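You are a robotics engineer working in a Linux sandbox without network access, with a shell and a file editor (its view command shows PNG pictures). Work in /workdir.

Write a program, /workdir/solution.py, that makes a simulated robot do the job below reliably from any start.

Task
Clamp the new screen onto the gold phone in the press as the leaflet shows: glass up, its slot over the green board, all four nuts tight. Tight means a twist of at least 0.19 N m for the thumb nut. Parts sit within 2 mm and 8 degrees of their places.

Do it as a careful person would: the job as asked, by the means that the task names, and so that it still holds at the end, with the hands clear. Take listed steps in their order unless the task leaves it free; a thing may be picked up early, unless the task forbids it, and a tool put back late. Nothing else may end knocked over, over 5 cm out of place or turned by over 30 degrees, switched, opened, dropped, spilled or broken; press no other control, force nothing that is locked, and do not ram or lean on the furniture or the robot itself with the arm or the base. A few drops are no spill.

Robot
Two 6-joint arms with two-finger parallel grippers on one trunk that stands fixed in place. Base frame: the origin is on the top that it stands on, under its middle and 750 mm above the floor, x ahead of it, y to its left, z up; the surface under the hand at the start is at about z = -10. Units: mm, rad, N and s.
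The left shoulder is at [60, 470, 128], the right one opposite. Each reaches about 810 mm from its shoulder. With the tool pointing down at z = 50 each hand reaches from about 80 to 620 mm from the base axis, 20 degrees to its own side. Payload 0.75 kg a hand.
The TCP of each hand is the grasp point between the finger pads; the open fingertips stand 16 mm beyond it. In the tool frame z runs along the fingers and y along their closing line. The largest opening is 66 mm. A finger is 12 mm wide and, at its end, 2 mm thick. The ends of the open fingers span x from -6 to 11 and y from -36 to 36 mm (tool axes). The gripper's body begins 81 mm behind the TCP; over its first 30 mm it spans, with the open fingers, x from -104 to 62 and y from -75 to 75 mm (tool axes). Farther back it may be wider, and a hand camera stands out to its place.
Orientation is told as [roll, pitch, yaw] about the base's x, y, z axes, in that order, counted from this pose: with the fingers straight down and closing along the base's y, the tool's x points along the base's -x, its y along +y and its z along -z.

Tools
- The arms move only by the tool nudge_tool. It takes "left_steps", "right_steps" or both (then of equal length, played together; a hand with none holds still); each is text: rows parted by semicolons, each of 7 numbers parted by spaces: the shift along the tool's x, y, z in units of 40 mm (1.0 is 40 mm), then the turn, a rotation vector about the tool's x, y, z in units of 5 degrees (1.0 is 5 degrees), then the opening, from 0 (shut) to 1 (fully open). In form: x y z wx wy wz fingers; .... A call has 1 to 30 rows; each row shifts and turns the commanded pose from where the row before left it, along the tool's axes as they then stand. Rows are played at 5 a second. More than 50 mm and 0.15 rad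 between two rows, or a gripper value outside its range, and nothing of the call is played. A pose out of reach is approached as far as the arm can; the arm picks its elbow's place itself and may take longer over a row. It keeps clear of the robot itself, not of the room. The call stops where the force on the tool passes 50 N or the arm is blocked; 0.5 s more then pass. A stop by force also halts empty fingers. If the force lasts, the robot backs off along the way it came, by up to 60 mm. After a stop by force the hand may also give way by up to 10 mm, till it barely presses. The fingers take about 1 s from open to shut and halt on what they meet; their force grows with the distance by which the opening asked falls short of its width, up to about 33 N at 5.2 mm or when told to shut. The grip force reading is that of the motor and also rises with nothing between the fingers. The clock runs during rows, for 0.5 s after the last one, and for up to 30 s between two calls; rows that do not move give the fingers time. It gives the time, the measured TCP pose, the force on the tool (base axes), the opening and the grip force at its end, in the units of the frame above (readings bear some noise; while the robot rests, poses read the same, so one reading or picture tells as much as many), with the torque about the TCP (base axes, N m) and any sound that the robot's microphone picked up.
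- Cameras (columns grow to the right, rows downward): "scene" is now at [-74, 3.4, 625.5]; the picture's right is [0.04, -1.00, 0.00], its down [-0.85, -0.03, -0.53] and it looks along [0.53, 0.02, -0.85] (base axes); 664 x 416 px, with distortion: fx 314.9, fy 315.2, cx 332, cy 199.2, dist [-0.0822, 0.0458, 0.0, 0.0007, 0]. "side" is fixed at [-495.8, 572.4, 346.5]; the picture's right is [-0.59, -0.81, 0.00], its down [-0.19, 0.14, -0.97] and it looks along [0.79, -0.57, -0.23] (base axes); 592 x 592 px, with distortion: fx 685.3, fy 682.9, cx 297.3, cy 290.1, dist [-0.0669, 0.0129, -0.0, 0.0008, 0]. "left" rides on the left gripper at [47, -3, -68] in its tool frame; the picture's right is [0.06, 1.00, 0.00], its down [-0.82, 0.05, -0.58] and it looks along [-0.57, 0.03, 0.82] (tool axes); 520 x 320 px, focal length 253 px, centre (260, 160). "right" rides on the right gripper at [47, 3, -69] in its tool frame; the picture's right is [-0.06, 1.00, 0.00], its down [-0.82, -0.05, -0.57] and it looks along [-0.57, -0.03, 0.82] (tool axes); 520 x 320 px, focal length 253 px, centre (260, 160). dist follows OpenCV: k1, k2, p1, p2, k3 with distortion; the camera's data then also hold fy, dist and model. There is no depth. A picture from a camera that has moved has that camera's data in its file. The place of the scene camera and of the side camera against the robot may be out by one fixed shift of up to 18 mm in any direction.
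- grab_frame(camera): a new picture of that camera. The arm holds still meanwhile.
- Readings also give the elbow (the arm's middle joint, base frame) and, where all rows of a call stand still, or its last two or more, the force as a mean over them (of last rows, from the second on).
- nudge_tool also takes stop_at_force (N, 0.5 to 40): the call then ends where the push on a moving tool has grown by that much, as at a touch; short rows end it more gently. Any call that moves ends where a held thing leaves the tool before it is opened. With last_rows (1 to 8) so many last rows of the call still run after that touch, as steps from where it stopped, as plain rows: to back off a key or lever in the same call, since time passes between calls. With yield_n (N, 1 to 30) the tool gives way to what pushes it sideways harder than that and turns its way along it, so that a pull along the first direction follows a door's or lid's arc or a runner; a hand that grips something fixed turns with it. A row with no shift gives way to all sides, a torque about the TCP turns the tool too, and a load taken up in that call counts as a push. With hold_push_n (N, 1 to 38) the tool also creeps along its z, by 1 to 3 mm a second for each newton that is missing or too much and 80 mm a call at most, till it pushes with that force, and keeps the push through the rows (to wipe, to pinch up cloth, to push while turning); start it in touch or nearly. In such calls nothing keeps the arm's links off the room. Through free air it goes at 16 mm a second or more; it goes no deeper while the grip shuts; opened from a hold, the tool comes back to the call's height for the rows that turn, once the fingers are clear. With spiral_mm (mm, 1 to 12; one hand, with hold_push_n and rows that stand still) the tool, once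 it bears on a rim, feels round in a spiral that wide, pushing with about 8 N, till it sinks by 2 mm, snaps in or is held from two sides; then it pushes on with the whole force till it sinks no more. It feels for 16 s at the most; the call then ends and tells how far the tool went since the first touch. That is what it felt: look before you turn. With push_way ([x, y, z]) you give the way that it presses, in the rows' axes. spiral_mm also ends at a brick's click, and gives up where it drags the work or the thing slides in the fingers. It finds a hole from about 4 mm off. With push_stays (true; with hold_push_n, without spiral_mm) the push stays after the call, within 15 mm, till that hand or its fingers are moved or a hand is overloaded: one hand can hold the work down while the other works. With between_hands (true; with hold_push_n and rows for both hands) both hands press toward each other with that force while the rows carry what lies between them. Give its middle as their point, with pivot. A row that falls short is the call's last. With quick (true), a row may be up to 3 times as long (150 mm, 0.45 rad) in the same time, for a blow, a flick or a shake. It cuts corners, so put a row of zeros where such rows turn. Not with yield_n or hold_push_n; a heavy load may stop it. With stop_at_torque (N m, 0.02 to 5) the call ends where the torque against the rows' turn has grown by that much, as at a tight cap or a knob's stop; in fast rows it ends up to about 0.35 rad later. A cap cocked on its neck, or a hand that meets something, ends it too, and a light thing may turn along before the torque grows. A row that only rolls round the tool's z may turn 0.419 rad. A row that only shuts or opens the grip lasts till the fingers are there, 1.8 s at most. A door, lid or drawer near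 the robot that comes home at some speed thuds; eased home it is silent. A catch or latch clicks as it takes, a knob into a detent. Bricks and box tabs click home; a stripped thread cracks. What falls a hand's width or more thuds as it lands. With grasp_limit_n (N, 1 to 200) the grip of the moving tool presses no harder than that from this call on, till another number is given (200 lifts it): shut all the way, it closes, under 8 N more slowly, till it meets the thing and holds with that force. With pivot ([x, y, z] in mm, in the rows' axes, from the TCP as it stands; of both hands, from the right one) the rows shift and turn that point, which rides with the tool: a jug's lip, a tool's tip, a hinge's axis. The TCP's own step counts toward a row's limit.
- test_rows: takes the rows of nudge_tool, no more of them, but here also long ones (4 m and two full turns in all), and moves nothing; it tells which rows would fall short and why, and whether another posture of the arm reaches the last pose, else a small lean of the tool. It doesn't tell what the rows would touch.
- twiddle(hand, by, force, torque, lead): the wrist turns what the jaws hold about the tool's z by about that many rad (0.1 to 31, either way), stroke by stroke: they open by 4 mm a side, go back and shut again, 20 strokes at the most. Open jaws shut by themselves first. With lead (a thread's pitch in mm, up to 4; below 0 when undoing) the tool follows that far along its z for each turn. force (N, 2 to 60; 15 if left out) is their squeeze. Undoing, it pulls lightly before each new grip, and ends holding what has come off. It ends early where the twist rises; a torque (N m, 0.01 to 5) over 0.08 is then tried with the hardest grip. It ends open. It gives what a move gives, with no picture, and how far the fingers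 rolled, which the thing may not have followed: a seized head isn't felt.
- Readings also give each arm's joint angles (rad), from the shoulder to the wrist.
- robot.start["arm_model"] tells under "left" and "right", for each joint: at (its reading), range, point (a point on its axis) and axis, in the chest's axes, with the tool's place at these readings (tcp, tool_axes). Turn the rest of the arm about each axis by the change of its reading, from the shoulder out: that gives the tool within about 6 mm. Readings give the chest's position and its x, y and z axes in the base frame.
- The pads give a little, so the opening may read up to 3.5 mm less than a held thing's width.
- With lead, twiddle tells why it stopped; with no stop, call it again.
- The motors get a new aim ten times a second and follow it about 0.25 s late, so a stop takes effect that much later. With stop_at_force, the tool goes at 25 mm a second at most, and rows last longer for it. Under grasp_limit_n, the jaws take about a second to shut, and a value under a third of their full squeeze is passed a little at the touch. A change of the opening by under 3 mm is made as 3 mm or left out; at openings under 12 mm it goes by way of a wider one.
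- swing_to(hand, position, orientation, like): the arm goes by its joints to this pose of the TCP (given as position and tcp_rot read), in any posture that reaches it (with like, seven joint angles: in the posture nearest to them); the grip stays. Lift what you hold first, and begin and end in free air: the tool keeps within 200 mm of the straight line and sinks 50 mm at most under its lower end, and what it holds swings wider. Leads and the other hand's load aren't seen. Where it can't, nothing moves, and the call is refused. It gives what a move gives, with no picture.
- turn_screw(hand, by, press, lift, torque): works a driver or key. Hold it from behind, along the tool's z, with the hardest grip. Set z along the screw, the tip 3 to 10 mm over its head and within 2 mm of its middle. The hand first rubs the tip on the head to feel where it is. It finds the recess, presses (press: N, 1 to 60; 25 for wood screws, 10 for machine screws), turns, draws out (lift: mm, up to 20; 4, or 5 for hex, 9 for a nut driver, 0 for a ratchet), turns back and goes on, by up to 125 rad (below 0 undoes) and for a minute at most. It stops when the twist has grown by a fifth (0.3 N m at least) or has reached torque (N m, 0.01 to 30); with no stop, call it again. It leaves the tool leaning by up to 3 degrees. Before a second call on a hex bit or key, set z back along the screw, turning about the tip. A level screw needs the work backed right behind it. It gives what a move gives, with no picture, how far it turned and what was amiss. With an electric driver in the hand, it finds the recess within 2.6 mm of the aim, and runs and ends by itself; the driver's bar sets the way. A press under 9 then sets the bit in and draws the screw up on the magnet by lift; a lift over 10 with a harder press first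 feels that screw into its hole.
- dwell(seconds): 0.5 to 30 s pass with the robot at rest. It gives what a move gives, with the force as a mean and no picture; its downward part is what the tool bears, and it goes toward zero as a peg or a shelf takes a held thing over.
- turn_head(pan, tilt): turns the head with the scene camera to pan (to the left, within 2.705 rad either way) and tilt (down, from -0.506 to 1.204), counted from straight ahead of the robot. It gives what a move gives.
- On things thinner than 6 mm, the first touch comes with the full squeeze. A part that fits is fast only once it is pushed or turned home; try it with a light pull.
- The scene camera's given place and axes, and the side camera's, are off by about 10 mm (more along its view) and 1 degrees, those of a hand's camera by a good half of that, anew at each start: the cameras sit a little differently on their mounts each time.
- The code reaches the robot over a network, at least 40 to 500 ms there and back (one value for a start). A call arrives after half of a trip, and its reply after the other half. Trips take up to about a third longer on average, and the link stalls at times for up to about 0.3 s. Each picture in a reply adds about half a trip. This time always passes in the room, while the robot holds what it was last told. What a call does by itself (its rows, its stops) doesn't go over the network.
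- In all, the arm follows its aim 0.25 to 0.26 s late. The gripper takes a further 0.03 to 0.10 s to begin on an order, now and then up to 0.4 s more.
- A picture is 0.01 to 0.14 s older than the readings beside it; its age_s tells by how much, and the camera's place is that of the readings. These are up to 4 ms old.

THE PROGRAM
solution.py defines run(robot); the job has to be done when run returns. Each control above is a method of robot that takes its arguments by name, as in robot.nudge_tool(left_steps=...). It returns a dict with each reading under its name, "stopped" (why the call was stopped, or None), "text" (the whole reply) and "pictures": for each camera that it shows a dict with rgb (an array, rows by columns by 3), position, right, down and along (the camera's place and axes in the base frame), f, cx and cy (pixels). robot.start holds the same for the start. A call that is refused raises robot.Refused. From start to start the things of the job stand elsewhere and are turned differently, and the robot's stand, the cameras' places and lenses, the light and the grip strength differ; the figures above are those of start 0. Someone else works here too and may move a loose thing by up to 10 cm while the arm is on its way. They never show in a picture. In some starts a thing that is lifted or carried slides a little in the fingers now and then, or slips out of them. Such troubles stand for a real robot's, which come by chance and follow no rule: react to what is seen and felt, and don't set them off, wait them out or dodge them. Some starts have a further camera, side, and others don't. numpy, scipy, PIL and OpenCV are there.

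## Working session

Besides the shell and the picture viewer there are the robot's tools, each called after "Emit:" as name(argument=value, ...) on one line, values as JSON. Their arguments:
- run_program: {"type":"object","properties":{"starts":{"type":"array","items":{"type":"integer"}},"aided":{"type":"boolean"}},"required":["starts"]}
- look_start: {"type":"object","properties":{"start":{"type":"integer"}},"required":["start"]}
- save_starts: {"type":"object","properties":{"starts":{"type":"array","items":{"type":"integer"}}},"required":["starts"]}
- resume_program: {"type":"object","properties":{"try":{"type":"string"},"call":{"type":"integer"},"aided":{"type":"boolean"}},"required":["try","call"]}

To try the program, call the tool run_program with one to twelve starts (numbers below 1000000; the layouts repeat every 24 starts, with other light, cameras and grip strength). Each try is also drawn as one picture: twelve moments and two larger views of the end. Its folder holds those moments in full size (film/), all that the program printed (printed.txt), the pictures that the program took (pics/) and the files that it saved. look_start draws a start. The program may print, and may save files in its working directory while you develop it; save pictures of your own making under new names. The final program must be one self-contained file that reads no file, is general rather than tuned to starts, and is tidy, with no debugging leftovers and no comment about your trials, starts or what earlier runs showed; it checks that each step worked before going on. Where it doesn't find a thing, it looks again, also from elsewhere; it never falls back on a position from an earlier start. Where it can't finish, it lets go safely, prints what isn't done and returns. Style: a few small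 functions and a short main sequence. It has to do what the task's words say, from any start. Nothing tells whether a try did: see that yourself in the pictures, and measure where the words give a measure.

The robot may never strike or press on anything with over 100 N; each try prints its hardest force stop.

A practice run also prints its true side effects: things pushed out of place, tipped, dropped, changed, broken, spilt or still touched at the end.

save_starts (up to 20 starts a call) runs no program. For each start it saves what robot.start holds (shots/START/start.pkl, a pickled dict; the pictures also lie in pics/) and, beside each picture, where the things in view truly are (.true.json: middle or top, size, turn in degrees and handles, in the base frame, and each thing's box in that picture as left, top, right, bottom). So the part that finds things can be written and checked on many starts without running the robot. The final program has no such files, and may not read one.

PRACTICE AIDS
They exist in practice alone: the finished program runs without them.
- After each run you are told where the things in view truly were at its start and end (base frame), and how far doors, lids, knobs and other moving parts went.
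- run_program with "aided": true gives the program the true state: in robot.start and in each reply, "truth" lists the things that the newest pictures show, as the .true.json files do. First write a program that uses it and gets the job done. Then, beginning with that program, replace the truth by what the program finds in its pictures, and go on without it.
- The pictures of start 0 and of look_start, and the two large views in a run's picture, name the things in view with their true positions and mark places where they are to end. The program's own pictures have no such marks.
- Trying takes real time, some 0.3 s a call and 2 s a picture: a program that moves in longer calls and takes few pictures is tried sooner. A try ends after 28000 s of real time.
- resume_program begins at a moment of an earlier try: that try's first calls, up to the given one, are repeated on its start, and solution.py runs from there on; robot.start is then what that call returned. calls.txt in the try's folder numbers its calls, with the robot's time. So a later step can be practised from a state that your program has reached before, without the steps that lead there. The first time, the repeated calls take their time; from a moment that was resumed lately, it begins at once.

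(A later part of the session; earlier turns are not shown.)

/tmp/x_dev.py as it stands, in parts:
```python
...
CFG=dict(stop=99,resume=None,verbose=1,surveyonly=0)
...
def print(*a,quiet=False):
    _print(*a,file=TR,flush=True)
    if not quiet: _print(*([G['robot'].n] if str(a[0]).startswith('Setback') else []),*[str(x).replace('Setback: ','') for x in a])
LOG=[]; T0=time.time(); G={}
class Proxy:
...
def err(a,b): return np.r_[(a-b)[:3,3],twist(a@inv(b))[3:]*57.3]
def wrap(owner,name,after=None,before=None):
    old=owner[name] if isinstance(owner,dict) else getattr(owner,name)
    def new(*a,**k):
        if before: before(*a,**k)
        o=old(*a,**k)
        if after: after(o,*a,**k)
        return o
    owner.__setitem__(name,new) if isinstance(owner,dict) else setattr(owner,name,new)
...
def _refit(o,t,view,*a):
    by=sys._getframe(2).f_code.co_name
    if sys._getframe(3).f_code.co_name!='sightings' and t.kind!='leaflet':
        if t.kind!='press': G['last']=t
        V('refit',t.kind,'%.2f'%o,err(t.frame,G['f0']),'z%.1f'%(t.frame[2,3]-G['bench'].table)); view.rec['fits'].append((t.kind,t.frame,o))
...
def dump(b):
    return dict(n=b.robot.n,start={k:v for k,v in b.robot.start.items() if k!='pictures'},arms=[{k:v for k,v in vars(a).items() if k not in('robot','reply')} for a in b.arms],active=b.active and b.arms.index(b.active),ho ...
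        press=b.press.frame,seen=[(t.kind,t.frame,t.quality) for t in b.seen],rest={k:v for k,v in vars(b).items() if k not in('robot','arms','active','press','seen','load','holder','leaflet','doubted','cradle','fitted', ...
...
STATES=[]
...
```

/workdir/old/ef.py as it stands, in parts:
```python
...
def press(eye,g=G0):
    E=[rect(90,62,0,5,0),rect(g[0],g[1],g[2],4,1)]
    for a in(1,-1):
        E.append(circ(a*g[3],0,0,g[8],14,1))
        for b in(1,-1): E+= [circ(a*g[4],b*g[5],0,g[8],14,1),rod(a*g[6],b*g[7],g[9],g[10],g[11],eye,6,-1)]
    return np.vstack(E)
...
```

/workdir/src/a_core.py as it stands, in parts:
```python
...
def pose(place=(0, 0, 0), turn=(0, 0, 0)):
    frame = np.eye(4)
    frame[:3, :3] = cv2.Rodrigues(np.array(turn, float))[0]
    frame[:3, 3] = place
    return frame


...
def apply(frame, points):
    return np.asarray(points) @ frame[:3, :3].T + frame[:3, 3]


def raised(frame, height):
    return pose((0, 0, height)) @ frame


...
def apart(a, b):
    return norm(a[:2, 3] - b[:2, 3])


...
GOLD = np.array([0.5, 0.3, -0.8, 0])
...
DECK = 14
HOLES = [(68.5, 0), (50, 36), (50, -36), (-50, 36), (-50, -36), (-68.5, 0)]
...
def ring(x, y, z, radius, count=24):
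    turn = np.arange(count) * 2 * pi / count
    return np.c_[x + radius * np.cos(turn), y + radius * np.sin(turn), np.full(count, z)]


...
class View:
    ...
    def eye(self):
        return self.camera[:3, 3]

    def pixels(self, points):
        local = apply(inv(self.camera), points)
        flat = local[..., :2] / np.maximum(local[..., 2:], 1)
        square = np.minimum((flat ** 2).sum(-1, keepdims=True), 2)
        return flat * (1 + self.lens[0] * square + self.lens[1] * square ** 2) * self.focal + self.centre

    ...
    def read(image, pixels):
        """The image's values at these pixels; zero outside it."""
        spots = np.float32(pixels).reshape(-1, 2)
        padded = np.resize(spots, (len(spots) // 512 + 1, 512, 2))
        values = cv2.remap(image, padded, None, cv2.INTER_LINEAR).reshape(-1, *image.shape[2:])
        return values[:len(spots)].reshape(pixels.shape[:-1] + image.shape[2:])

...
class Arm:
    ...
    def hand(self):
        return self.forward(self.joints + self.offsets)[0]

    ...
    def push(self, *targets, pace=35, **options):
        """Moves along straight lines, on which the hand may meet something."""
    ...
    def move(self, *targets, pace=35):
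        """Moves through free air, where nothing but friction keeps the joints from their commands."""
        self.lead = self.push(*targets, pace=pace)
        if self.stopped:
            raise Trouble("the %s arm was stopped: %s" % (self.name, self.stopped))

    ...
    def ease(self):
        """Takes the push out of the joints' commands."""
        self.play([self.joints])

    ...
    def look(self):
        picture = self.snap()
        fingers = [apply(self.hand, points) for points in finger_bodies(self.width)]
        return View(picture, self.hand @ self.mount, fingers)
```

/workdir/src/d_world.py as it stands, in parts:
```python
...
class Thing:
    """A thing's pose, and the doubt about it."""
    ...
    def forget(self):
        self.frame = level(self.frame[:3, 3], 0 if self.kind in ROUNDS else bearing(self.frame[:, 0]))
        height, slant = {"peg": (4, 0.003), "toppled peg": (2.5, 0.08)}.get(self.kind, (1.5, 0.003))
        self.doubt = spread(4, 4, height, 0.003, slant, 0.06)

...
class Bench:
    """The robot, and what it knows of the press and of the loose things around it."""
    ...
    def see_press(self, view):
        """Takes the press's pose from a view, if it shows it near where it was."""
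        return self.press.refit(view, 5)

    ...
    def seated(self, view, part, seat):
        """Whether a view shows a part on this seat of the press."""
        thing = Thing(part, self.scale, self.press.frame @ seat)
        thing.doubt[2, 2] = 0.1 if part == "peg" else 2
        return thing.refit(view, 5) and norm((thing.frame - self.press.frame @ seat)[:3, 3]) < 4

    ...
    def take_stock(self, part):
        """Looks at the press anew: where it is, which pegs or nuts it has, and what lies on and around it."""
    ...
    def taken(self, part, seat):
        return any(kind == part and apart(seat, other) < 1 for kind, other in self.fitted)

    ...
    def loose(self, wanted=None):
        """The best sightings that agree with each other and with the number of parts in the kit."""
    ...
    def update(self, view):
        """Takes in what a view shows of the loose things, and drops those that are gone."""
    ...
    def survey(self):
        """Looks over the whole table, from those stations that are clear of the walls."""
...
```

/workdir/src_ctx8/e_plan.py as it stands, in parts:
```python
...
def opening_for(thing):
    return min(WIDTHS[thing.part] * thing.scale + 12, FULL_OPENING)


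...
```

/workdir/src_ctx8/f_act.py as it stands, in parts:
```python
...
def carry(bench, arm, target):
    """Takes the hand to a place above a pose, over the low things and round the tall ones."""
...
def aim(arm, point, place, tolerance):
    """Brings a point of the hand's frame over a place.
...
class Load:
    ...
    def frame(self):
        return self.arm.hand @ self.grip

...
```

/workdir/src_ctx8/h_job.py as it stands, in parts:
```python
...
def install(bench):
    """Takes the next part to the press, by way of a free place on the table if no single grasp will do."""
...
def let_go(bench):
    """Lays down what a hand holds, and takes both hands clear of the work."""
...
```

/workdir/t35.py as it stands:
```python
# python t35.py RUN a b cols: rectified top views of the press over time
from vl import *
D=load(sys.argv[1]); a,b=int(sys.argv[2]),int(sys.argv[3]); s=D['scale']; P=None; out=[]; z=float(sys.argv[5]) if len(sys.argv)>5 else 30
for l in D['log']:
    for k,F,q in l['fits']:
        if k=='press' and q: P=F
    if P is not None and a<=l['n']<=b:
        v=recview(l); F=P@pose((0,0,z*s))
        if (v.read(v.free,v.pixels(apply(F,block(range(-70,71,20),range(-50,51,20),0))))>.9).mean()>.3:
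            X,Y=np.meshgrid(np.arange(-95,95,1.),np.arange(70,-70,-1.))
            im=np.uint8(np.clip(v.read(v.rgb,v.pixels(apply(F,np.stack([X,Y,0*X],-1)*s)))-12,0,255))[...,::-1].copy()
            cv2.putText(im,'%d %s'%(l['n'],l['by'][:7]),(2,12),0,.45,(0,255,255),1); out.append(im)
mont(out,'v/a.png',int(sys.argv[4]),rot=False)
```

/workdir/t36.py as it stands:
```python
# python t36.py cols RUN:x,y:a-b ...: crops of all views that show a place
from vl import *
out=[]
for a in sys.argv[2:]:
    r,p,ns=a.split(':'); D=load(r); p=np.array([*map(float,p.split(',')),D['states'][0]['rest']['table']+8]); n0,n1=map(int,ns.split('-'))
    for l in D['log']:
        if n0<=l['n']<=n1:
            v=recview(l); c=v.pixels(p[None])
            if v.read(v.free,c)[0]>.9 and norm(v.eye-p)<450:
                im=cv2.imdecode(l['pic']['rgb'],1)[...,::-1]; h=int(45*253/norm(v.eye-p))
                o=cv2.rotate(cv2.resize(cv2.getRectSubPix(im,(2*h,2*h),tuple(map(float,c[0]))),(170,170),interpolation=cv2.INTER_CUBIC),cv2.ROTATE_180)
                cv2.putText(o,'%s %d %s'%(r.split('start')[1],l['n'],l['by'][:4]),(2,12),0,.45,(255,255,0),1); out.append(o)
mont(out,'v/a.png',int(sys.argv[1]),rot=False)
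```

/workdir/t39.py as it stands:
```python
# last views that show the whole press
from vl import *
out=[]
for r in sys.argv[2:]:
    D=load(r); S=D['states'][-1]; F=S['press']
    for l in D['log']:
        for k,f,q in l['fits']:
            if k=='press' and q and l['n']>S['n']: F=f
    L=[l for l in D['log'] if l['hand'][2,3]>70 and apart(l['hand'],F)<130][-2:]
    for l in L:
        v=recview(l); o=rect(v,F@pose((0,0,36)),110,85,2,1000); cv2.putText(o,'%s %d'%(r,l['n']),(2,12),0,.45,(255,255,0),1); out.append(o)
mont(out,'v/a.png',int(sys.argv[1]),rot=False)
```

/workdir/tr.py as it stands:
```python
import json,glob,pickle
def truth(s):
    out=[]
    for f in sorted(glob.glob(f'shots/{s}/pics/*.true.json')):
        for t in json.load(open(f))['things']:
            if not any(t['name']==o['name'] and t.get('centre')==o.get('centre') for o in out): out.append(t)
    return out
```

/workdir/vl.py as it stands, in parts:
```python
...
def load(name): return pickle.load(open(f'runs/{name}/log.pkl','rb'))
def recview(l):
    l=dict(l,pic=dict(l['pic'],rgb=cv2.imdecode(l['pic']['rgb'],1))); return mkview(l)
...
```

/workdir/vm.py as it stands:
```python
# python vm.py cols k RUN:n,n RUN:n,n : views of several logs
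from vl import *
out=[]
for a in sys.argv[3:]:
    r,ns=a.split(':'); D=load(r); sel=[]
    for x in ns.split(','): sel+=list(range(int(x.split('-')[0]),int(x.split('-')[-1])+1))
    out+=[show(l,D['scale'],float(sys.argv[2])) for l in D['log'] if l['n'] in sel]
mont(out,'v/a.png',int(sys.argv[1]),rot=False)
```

```bash
cd /workdir && cat vl.py; sed -i "s/if sys._getframe(3).f_code.co_name!='sightings' and/if sys._getframe(3).f_code.co_name not in('merit','update') and/" x_dev.py; sed -i 's/v.read(v.rgb,/v.read(v.image[...,:3].copy(),/' t35.py t36.py t39.py; sed -i 's/cut -c1-140/cut -c1-140 | awk '"'"'{if ($2=="refit" \&\& $1==l \&\& ++k>2) next; if ($1!=l) k=0; l=$1; print}'"'"'/' tt; python vm.py 2 1.3 042_start36:274-305
```

```text
# python vl.py RUN_START n0 n1 [cols] [k]: views of a log with their fits
from t_load import *
import sys
def load(name): return pickle.load(open(f'runs/{name}/log.pkl','rb'))
def recview(l):
    l=dict(l,pic=dict(l['pic'],rgb=cv2.imdecode(l['pic']['rgb'],1))); return mkview(l)
def show(l,scale,k=1):
    v=recview(l); o=draw(v,[(scaled(kind,scale),F,(0,255,0) if q else (0,0,255)) for kind,F,q in l['fits']],k)
    o=cv2.rotate(o,cv2.ROTATE_180); cv2.putText(o,'%d %s %s'%(l['n'],l['by'],' '.join('%s%.2f'%(f[0][:3],f[2] or 0) for f in l['fits'])),(3,14),0,.5,(0,255,255),1); return o
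if __name__=='__main__':
    D=load(sys.argv[1]); a=sys.argv[2:]
    sel=[int(x) for x in a[0].split(',')] if ',' in a[0] or '-' not in a[0] else range(int(a[0].split('-')[0]),int(a[0].split('-')[1])+1)
    k=float(a[2]) if len(a)>2 else 1
    mont([show(l,D['scale'],k) for l in D['log'] if l['n'] in sel],'v/a.png',int(a[1]) if len(a)>1 else 3,rot=False)
```

View /workdir/v/a.png

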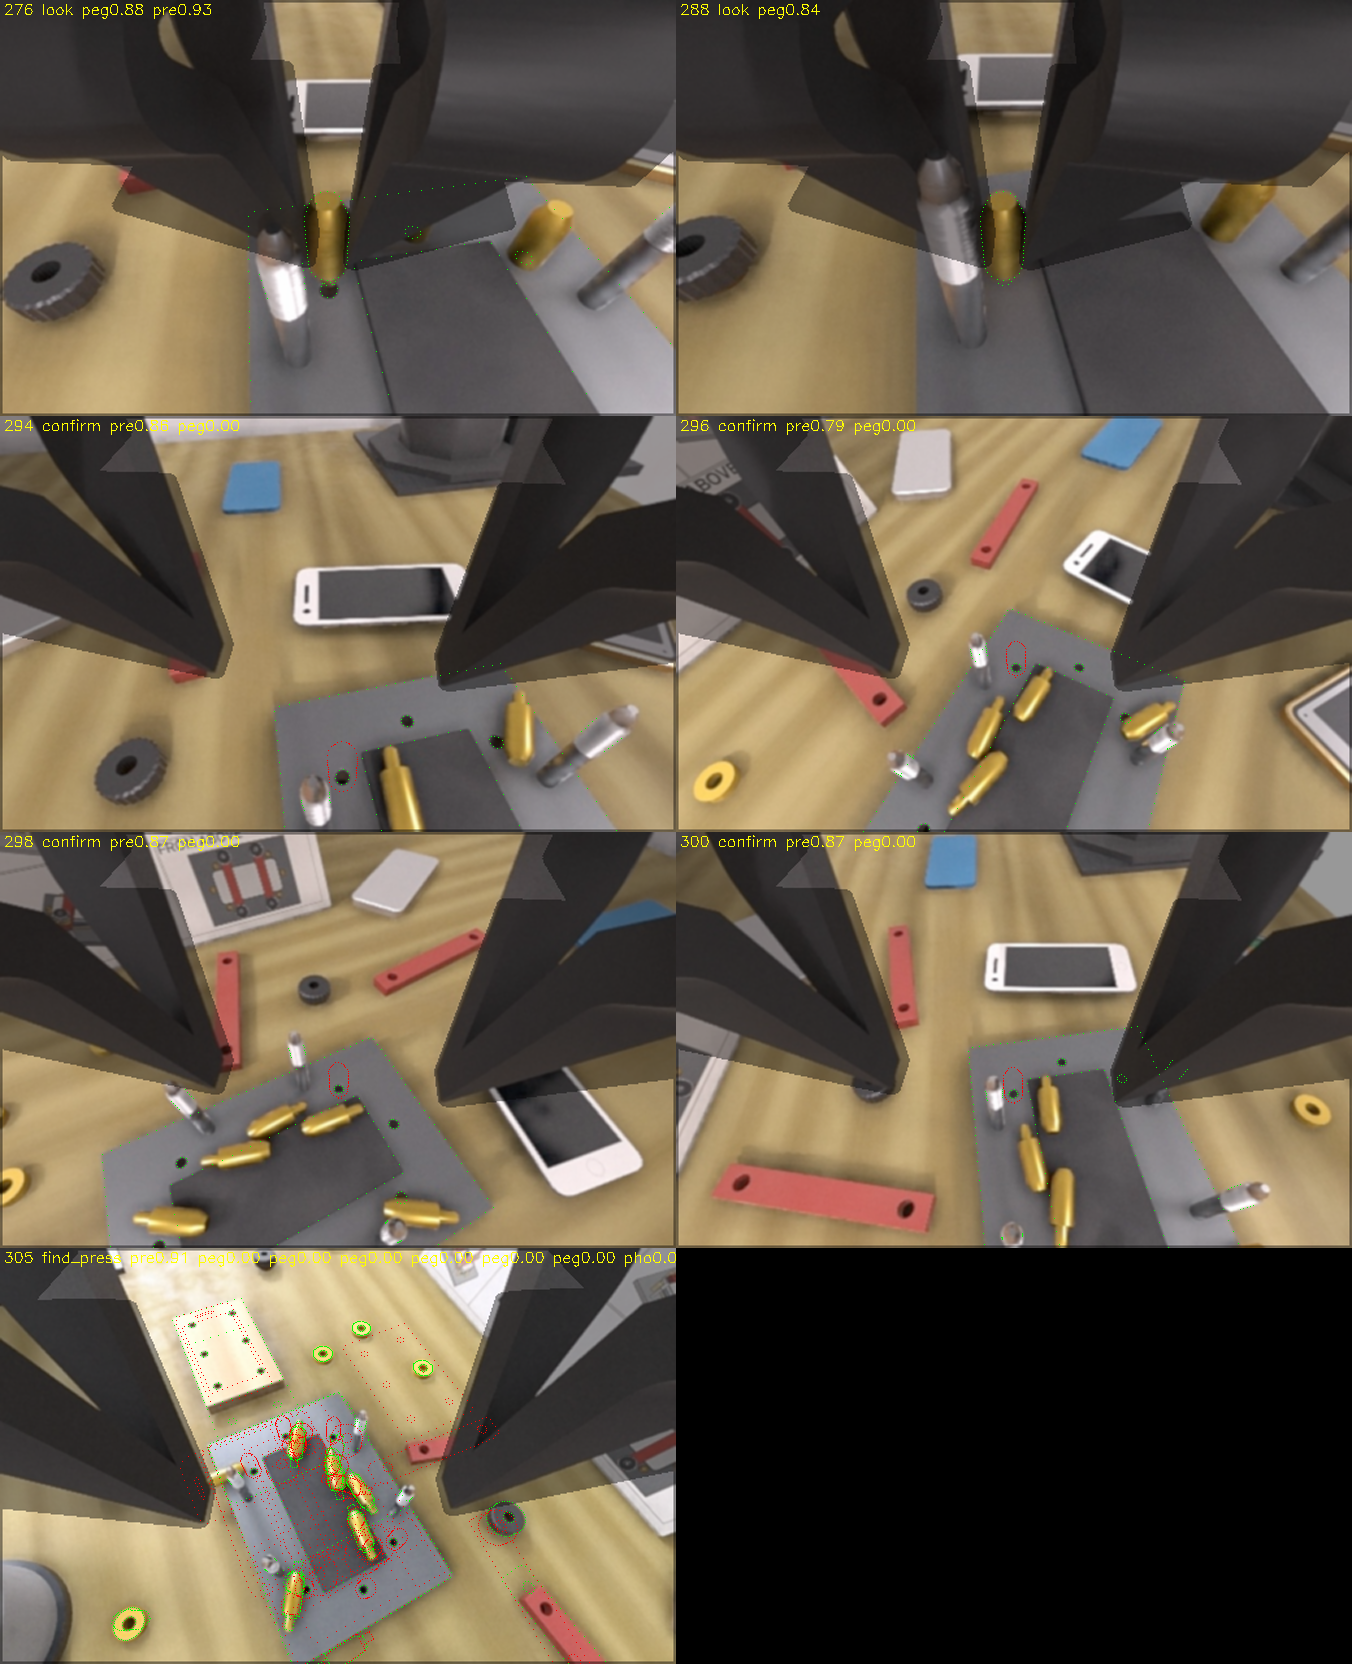

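```bash
cd /workdir && ./tt 042_start31 208 226; cat > t54.py <<'EOF'
# timeline of peg presence (gold at top) per hole
from vl import *
for r in sys.argv[1:]:
    D=load(r); s=D['scale']; P=None; rows=[[] for h in HOLES]
    for l in D['log']:
        for k,F,q in l['fits']:
            if k=='press' and q: P=F
        if P is None or apart(P,l['hand'])>150: continue
        v=recview(l)
        for i,(x,y) in enumerate(HOLES):
            px=v.pixels(apply(P,s*ring(x,y,DECK+24,3))); ok=v.read(v.free,px)>.99
            if ok.all(): rows[i].append((l['n'],np.median(v.read(v.log,px)@GOLD)>.25))
    print(r)
    for i,row in enumerate(rows):
        o=[];
        for n,g in row:
            if not o or o[-1][0]!=g: o.append([g,n,n,1])
            else: o[-1][2]=n; o[-1][3]+=1
        print(HOLES[i],' '.join('%s%d-%d'%('+' if g else '-',a,b) for g,a,b,c in o if c>1))
EOF
python t54.py 042_start29 042_start42
```

```text
 208 load 0.93 [ 0.3 -0.2 -16.7] pitch -0.2
 208 refit press 0.89 [ 0.9 -0.1 -0.3 0. 0. 0. ] z-0.9
 210 trim [-0.3 0.6] moved [-0. -0.]
 212 trim [-0.2 0.3] moved [-1.2 2. ]
 214 trim [ 0.3 -0.5] moved [-0. 0.]
 216 trim [ 0.2 -0.4] moved [0.7 0.3]
 217 lower z26.8 [ 0.5 -1.9 2.3 -0.4 -0. 0.1] F [-0.1 -1.6 2.3]
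 218 lower z18.0 [-0.7 -1.5 2. 0. -0. 0. ] F [-0.9 -0.4 3.8]
 219 load 1.00 [ 0.2 -0.2 -16.7] pitch -0.4
 221 grip 11.9 3.7
 222 grip 24.1 0.3
 223 move z86.0 [ 0.2 -2.1 2.3 -0.3 -0. -0.1] F [ 0.6 -0.4 -5.1]
 224 grip 66.1 0.0
 225 refit press 0.93 [-0.9 0.3 0.1 -0. -0. -0.1] z-0.8
 225 refit peg 0.00 [0. 0. 0. 0. 0. 0.] z4.5
 226 move z129.5 [ 0.8 0.9 0.2 -0.1 -0. 0.4] F [ 5.1 -15.5 0.8]
042_start29
(68.5, 0) +117-388 +402-462 -518-521 +532-534 -551-554 +564-576 -581-586 +596-608 -628-631 +641-996 +1159-1207 -1474-1484
(50, 36) -104-201 +220-373 -388-391 +402-462 -518-521 +532-534 -551-554 +564-568 -572-586 +596-608 -628-631 +641-934 +985-1077 +1159-1298 -1467-1484 +1492-1554
(50, -36) -142-159 +173-373 +391-464 +521-534 +554-576 -581-583 +586-608 +631-985 -996-1016 +1085-1225 -1233-1271 +1291-1377 -1385-1399 +1418-1508 -1534-1541
(-50, 36) -220-324 +330-711 -741-757 +786-1056 -1069-1141 -1291-1341 -1418-1508
(-50, -36) -142-346 +365-1291 -1298-1334 +1434-1508
(-68.5, 0) +280-906 +921-1554
042_start42
(68.5, 0) +119-1191 -1206-1209 +1220-1222 -1237-1240 +1251-1282 -1333-1336 +1354-1439 -1504-1507 +1515-1902 -1960-1994 +2066-2099 -2183-2207 +2254-2344
(50, 36) -105-177 +180-1073 -1128-1186 +1189-1191 +1209-1222 +1240-1299 -1333-1336 +1354-1439 -1504-1507 +1515-1853 -1859-1902 -2066-2207 -2281-2344
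(50, -36) -119-139 +142-155 +229-1125 +1189-1191 +1209-1222 +1240-1301 +1336-1439 -1504-1507 +1515-1517 -1564-1568 +1576-1902 -1960-1994 -2019-2055 -2150-2167 -2254-2270 -2322-2329
(-50, 36) -194-290 +293-300 -311-333 -403-1073 +1128-1758 -1827-1853 +1894-1994 -2066-2183 -2254-2288 +2305-2344
(-50, -36) -119-252 +271-1954 -1960-1994 +2066-2246 +2270-2344
(-68.5, 0) +223-300 +316-1561 +1576-1758 +1830-2270 -2281-2288 +2305-2344
```

```bash
cd /workdir && cat t36.py | head -3; ./tt 042_start29 1050 1070; python t36.py 14 042_start29:-50,36:1030-1100 042_start42:50,-36:1860-1975
```

```text
# python t36.py cols RUN:x,y:a-b ...: crops of all views that show a place
from vl import *
out=[]
 1050 trim [1.3 0.9] moved [0.6 0.3]
 1051 grip 23.4 33.3
 1052 move z25.0 [ 0.8 0.9 -0.6 0.3 -0.2 -0. ] F [ 0.7 0.8 -5.1]
 1053 load 0.72 0.72 0.81 [-2.4 0.3 0.7] pitch 1.7
 1055 move z110.0 [-4.1 3.4 -4.2 0.6 -0.4 -0.5] F [-1.9 15.4 -3.1]
 1056 load 0.80 0.86 0.86 [-2.7 0.3 0.8] pitch 3.0
 1056 refit press 0.96 [-0.5 -0.6 -0.3 0.1 0.1 0. ] z0.0
 1057 move z85.6 [-0.2 -1.3 3. 0.2 0.2 -0. ] F [ 0.6 -5.3 0.2]
 1058 move z71.6 [ 0.6 0.6 -4.5 0.1 0. -0. ] F [ 3.8 -14.2 0.4]
 1059 load 0.86 [-2.8 0.3 0.8] pitch 3.6
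 1059 refit press 0.95 [ 0.2 -0.1 0.1 -0.1 0. 0.1] z0.2
 1061 trim [-0.5 -0.4] moved [-0. -0.]
 1062 lower z64.2 [-0.7 -1.1 0.9 -0.3 0.1 -0.3] F [ 1.3 -4.6 2.7]
 1063 lower z59.9 [-0.1 -0.6 2. -0.2 0. -0.1] F [-2.4 14.7 4.8]
 1065 grip 23.8 3.3
 1066 grip 36.9 0.1
 1067 move z97.0 [ 0.1 -1.2 -1. -0.1 -0. 0.3] F [ 1.1 -5.6 -2.1]
 1068 grip 65.7 0.0
 1069 refit press 0.95 [-0.2 -0. -0.2 -0.2 0.1 -0.2] z-0.0
 1069 refit nut 0.93 [ 0.1 -0.5 -0.5 0.1 0. -1.3] z63.1
 1069 CONFIRM nut [-0.4 -0.3 -0.5]
step 20 nuts call 1069 t 1663Traceback (most recent call last):
  File "/workdir/t36.py", line 13, in <module>
    mont(out,'v/a.png',int(sys.argv[1]),rot=False)
    ~~~~^^^^^^^^^^^^^^^^^^^^^^^^^^^^^^^^^^^^^^^^^^
  File "/workdir/mont.py", line 12, in mont
    h=max(i.shape[0] for i in ims); w=max(i.shape[1] for i in ims)
ValueError: max() iterable argument is empty
```

View /workdir/v/a.png

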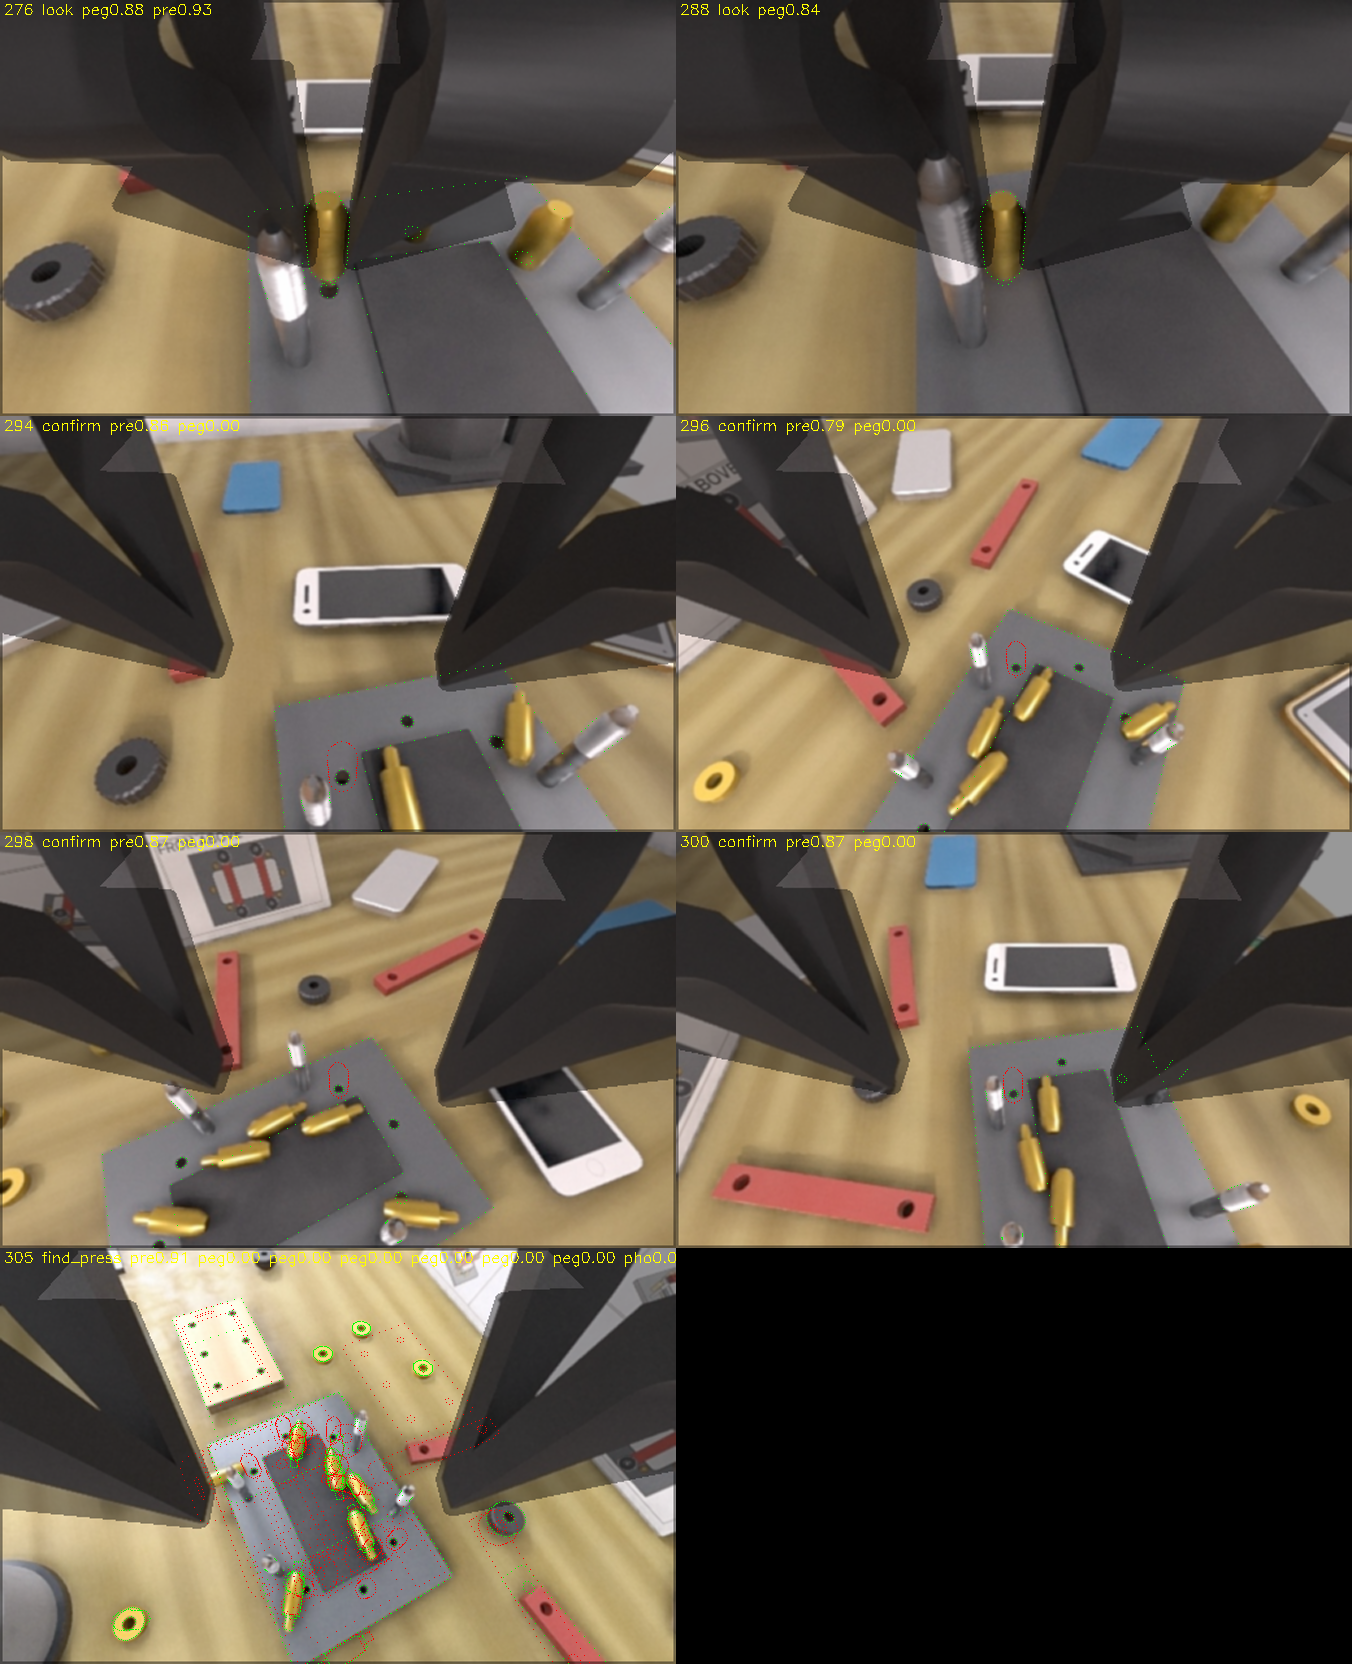

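```bash
cd /workdir && rm v/a.png; cat t36.py | tail -10; python t36.py 10 042_start29:120,-93:1000-1100 042_start42:336,-62:1860-1975; python -c "import cv2;print(cv2.imread('v/a.png').shape)"
```

```text
for a in sys.argv[2:]:
    r,p,ns=a.split(':'); D=load(r); p=np.array([*map(float,p.split(',')),D['states'][0]['rest']['table']+8]); n0,n1=map(int,ns.split('-'))
    for l in D['log']:
        if n0<=l['n']<=n1:
            v=recview(l); c=v.pixels(p[None])
            if v.read(v.free,c)[0]>.9 and norm(v.eye-p)<450:
                im=cv2.imdecode(l['pic']['rgb'],1)[...,::-1]; h=int(45*253/norm(v.eye-p))
                o=cv2.rotate(cv2.resize(cv2.getRectSubPix(im,(2*h,2*h),tuple(map(float,c[0]))),(170,170),interpolation=cv2.INTER_CUBIC),cv2.ROTATE_180)
                cv2.putText(o,'%s %d %s'%(r.split('start')[1],l['n'],l['by'][:4]),(2,12),0,.45,(255,255,0),1); out.append(o)
mont(out,'v/a.png',int(sys.argv[1]),rot=False)
(340, 1700, 3)
```

View /workdir/v/a.png

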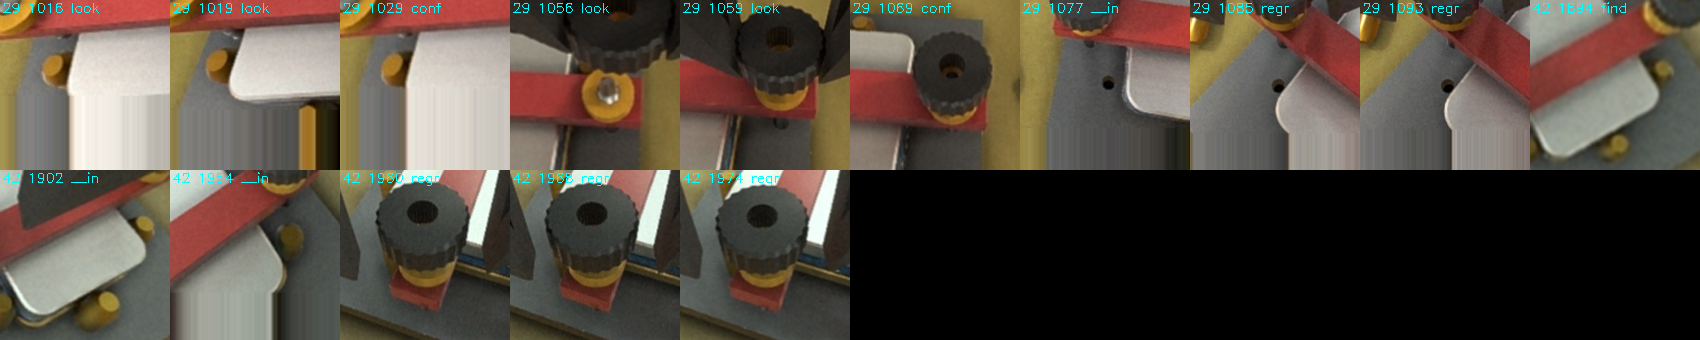

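```bash
cd /workdir && python - <<'EOF'
from tr import truth
T=truth(10); print(T[0]); print(T[1])
import numpy as np,glob
np.set_printoptions(suppress=True,precision=1,linewidth=170)
for f in sorted(glob.glob('runs/034*/R.npy')):
    R=np.load(f); print(f,len(R)); print(R[R[:,6]>0])
EOF
./tt 042_start29 1070 1077
```

```text
{'name': 'press base', 'centre': [287.0, 31.0, 31.0], 'size': [172.0, 118.0, 68.0], 'yaw': -85.0, 'tilt': 0, 'foot_top_z': [-4.0, 65.0], 'box': [61, 0, 202, 73]}
{'name': 'brass peg', 'centre': [304.0, 224.0, 14.0], 'size': [11.0, 11.0, 34.0], 'yaw': 170.0, 'tilt': 0, 'foot_top_z': [-4.0, 31.0], 'box': [269, 51, 277, 63]}
runs/034_start1/R.npy 56
[]
runs/034_start10/R.npy 50
[[  3.    5.   -1.2  -1.4   9.   11.4   9.    0.  972. ]]
runs/034_start11/R.npy 50
[[  3.    0.    0.9   0.2   4.8   3.1   9.    0.  809. ]
 [  0.    0.   -0.4  -1.2  -0.    3.8   9.    0.  880. ]]
runs/034_start6/R.npy 25
[[  4.    3.    0.2  -0.6  -0.8  11.9   9.    0.  149. ]
 [  0.    0.    0.3  -0.2   0.2   5.2   9.    0.  265. ]
 [  3.    0.   -0.3  -0.7   4.    2.9   1.    0.  434. ]
 [  2.    5.   -1.1  -1.1   7.6  11.8   9.    0.  646. ]]
runs/034_start8/R.npy 47
[[  3.    1.    0.3  -0.5   4.6   8.7   9.    0.  242. ]
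 [  3.    0.    0.2  -0.6   5.    2.9   9.    0.  289. ]
 [  2.    0.    4.2  -1.8   1.9   6.6   9.    0.  762. ]
 [  2.    0.    3.7   0.4   1.2   6.5   9.    0.  947. ]]
runs/034_start9/R.npy 47
[[  3.    3.   -0.1   0.7   4.4   8.5   9.    0.  952. ]]
 1071 move z120.0 [-0.1 0. -2.3 -0.3 0.7 -0.4] F [-0.3 -0.6 2.7]
 1072 move z47.3 [-0.2 -0.8 0.3 -0.2 0.1 -0.1] F [-0.3 2.7 2.7]
 1073 hold_down z12.3 [-0.8 -1.4 3.9 0. 0.6 0.2] F [-2.9 2.1 5.2]
 1074 HOLD left [236.6 -11.7 12.2] [0.7 0.4 0.6] 13.8 t 1684 1495.0
 1075 move z110.0 [ 4.1 -1.7 -4.1 -1.1 -0.6 -0.5] F [-1.2 -7.3 -1.8]
 1076 move z85.6 [ 1.1 -0.3 -1.2 0. -0.2 0. ] F [0.8 0.8 2.8]
 1077 refit nut 0.88 [-0.4 -1.9 -1.2 -0. 0. -1.9] z62.4
```

```bash
cd /workdir && cat > x_ej.py <<'EOF'
def tsum():
    return [(t['name'][:7],*t['centre'],t['tilt']) for t in G.get('truth',[]) if 'peg' in t['name'] or 'press base' in t['name']]
def run(robot):
    G['robot']=robot=Proxy(robot); G['bench']=b=Bench(robot); rng=np.random.default_rng(int(abs(robot.start['right_position'][0])*10)); R=[]; TT=[]
    b.survey(); done=[]
    try:
      for k in range(6):
        b.seen=[t for t in b.seen if t.kind!='toppled peg' and t.quality>.7]
        if not b.loose('peg'): break
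        try: install(b); done.append((b.active,b.fitted[-1][1],G['relgrip']))
        except Trouble as e: print('inst',e); let_go(b)
      t0=time.time(); thing=Thing('peg',b.scale,np.eye(4))
      for arm,seat,grip in sorted(done,key=lambda d:-abs(d[1][0,3])):
        if time.time()-t0>CFG['dur']: break
        b.take_stock('peg')
        if not b.taken('peg',seat): continue
        target=lambda:b.press.frame@seat@inv(grip)
        arm.opening=opening_for(thing); carry(b,arm,target()); arm.move(raised(target(),45)); arm.move(raised(target(),25)); b.see_press(arm.look()); aim(arm,(0,0,0),target()[:3,3],1.5)
        arm.push(target())
        while time.time()-t0<CFG['dur']:
            rel,dep,til=int(rng.integers(5)),int(rng.integers(3)),int(rng.integers(3)); a=rng.uniform(0,2*pi)
            e=err(arm.hand,target())
            if norm(e[:2])>1.5 or abs(e[2])>2.5 or norm(e[3:5])>1.5: arm.move(target())
            arm.grip(0,grasp_limit_n=200); w0=arm.width; P=b.press.frame@seat; g=inv(arm.hand)@P
            ax=arm.hand[:3,0]*np.cos(a)+arm.hand[:3,1]*np.sin(a); ax[2]=0
            c=P[:3,3]+(0,0,5); T=pose(c+np.r_[rng.normal(0,.5,2),0],ax*np.radians((0,1,3)[til]))@pose(-c)@arm.hand
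            arm.push(raised(T,4),raised(T,(-4,-1.5,1)[dep])); F=arm.support; e=err(arm.hand@g,P); ts=[tsum()]
            if rel in(0,1,3): arm.ease(); ts.append(tsum())
            z1=err(arm.hand@g,P)[2]
            if rel in(0,4): arm.grip(0,grasp_limit_n=3); ts.append(tsum())
            if rel==3: arm.grip(0,grasp_limit_n=1); ts.append(tsum())
            w1=arm.width
            arm.grip(arm.width+5 if rel==3 else opening_for(thing)); ts.append(tsum())
            v=arm.look(); ts.append(tsum()); old=b.press.frame; b.press.forget(); b.see_press(v); ok=b.seated(v,'peg',seat)
            down=lambda t:sum(x[-1]>30 for x in t); lost=down(ts[-1])-down(ts[0])
            if not ok and not lost:
                arm.grip(opening_for(thing)); v=arm.look(); ok=b.seated(v,'peg',seat)
            R.append((rel,dep,til,a,*e,z1,F,w0,w1,apart(old,b.press.frame),not ok,lost,robot.n)); TT.append(ts)
            if ok and not lost: LOG.pop()
            if not ok: break
        arm.grip(opening_for(thing)); arm.move(raised(arm.hand,70))
    except Exception: print(traceback.format_exc()[-330:])
    R=np.array(R); np.save('R.npy',R); print(len(R),R[:,-3].sum() if len(R) else 0)
    pickle.dump(dict(log=LOG,calls=CALLS,scale=b.scale,tt=TT,states=STATES),open('log.pkl','wb'))
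wrap(globals(),'release',None,lambda b:G.update(relhand=b.load.arm.hand,relgrip=b.load.grip))
EOF
./dev "stop=99,dur=200" x_ej.py
```

```text
1784 solution.py
```

Emit:
run_program(starts=[34], aided=true)

```text
start 34: the program ran to its end; ended at 549 s after 327 calls; force stops 0; side effects: none; picture: runs/043_start34/film.png
truly, at the start (base frame, mm): press base middle [287.0, 31.0, 31.0], turned -85.0 degrees; brass peg middle [304.0, 224.0, 14.0], turned 170.0 degrees; brass peg middle [167.0, 130.0, 14.0], turned 42.0 degrees; brass peg middle [148.0, -57.0, 14.0], turned -174.0 degrees; brass peg middle [442.0, 164.0, 14.0], turned 46.0 degrees; brass peg middle [199.0, -3.0, 14.0], turned -155.0 degrees; brass peg middle [322.0, 335.0, 14.0], turned -109.0 degrees; gold phone middle [235.0, -147.0, 0.0], turned -4.0 degrees; new screen middle [405.0, -193.0, 9.0], turned 26.0 degrees; blue rubber pad middle [168.0, -331.0, -1.0], turned 26.0 degrees; pressure plate middle [487.0, -346.0, 1.0], turned -153.0 degrees; red clamp bar middle [400.0, 73.0, 1.0], turned 40.0 degrees; red clamp bar middle [381.0, -107.0, 1.0], turned 78.0 degrees; yellow washer middle [384.0, 212.0, -1.0], turned 4.0 degrees; yellow washer middle [59.0, 304.0, -1.0], turned -68.0 degrees; yellow washer middle [158.0, -18.0, -1.0], turned -59.0 degrees
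truly, at the end (base frame, mm): press base middle [287.0, 33.0, 31.0], turned -84.0 degrees; brass peg middle [278.0, 86.0, 18.0], turned 90.0 degrees; brass peg middle [231.0, 158.0, 2.0], turned -87.0 degrees; brass peg middle [323.0, -49.0, 15.0], turned 116.0 degrees; brass peg middle [332.0, 105.0, 15.0], turned -38.0 degrees; brass peg middle [280.0, -17.0, 18.0], turned -79.0 degrees; brass peg middle [336.0, -17.0, 15.0], turned -122.0 degrees; gold phone middle [235.0, -147.0, 0.0], turned -4.0 degrees; new screen middle [405.0, -193.0, 9.0], turned 26.0 degrees; blue rubber pad middle [168.0, -331.0, -1.0], turned 26.0 degrees; pressure plate middle [487.0, -346.0, 1.0], turned -153.0 degrees; red clamp bar middle [400.0, 73.0, 1.0], turned 40.0 degrees; red clamp bar middle [381.0, -107.0, 1.0], turned 78.0 degrees; yellow washer middle [384.0, 212.0, -1.0], turned 4.0 degrees; yellow washer middle [59.0, 304.0, -1.0], turned -68.0 degrees; yellow washer middle [158.0, -18.0, -1.0], turned -59.0 degrees
inst the peg does not lie on its seat
  STOCK 319 5 -> 0
0 0
```

```bash
cd /workdir && ./tt 043_start34 286 309; python - <<'EOF'
from vl import *
D=load('043_start34')
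for n,k,a,o in D['calls']:
    if 298<=n<=308 and k=='nudge_tool':
        h='left' if 'left_steps' in a else 'right'
        print(n,o['clock'],o[h+'_position'],o[h+'_wrist_force'],o[h+'_width'],o[h+'_grasp_force'],[l for l in o['text'].split('\n') if 'heard' in l or 'note' in l], {k:v if 'steps' not in k else v.count(';')+1 for k,v in a.items()})
EOF
rm v/a.png; python vm.py 3 1 043_start34:290-309
```

```text
 286 move z37.6 [-0.1 -0.2 -0.8 -0.1 -0.1 -0.1] F [-0.3 -0.4 -6. ]
 287 load 0.85 0.92 0.92 [ -0.2 0.1 -13. ] pitch -0.7
 289 move z114.4 [ 3.9 0.2 -4.3 0.9 -0.4 0.1] F [-8.7 17.2 -4.3]
 290 load 0.92 [ 0.1 0.2 -13.1] pitch -1.0
 290 refit press 0.93 [-0.1 -0.3 -0. -0. -0. -0.1] z-0.5
 291 move z77.0 [ 0.1 -0.8 -3. 0.5 0.1 0.1] F [ 9.8 -17. 0.7]
 292 move z29.9 [-0.7 -0.3 0.4 -0.1 0. 0.1] F [ 0.5 -2.2 3.4]
 293 load 0.77 0.69 0.83 [ -0.1 0.2 -13.1] pitch -1.1
 293 refit press 0.68 [-0.1 0.5 0.2 0. -0.3 0. ] z-0.3
 295 trim [0.4 1.5] moved [-0.1 0.7]
 297 trim [0.2 0.4] moved [-0.3 1. ]
 298 lower z22.6 [ 0.5 -0.6 2.7 0.1 -0. 0. ] F [ 0.2 -2. 3.1]
 299 lower z20.6 [ 0.9 -0.1 2.8 0. -0.1 -0. ] F [ 0.7 -3.5 3. ]
 300 lower z14.5 [ 0.7 -0.1 2.6 0.2 0. 0.1] F [-0.7 -1.5 3.7]
 301 lower z12.5 [ 0.5 0.6 3.4 0.4 0.1 -0. ] F [ 0.3 -1.7 4.1]
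 302 load 0.92 [ -0. 0.3 -13.1] pitch -1.3
 304 grip 10.8 4.5
 305 grip 22.8 0.0
 306 move z86.0 [ 1.1 -1.1 1.8 0.4 0. -0.3] F [ 1.2 -0.8 -4.1]
 307 grip 65.5 0.1
 308 refit press 0.81 [ 1. 1.7 0.2 -0. -0.1 0.3] z-0.2
 308 refit peg 0.00 [0. 0. 0. 0. 0. 0.] z4.9
298 489.7 [326.7, -13.6, 35.4] [0.2, -2.0, 3.1] 10.1 33.4 [] {'left_steps': 5}
299 491.4 [327.1, -13.1, 33.5] [0.7, -3.5, 3.0] 10.1 32.8 [] {'left_steps': 5}
300 493.1 [327.8, -13.2, 27.2] [-0.7, -1.5, 3.7] 10.1 33.0 [] {'left_steps': 5}
301 494.8 [327.6, -12.6, 26.0] [0.3, -1.7, 4.1] 10.1 32.9 [] {'left_steps': 5}
303 496.0 [327.6, -12.7, 28.9] [-4.1, 8.5, -2.1] 10.1 32.9 [] {'left_steps': 1}
304 497.0 [327.6, -12.4, 31.1] [-6.5, 11.4, -1.2] 10.8 4.5 [] {'left_steps': 2, 'grasp_limit_n': 3}
305 498.3 [329.0, -14.2, 31.4] [2.1, -5.5, 0.0] 22.8 0.0 [] {'left_steps': 2}
306 500.4 [330.3, -15.5, 98.0] [1.2, -0.8, -4.1] 22.8 0.1 [] {'left_steps': 7}
307 502.0 [331.3, -16.4, 101.6] [5.4, -9.7, -0.7] 65.5 0.1 [] {'left_steps': 2}
```

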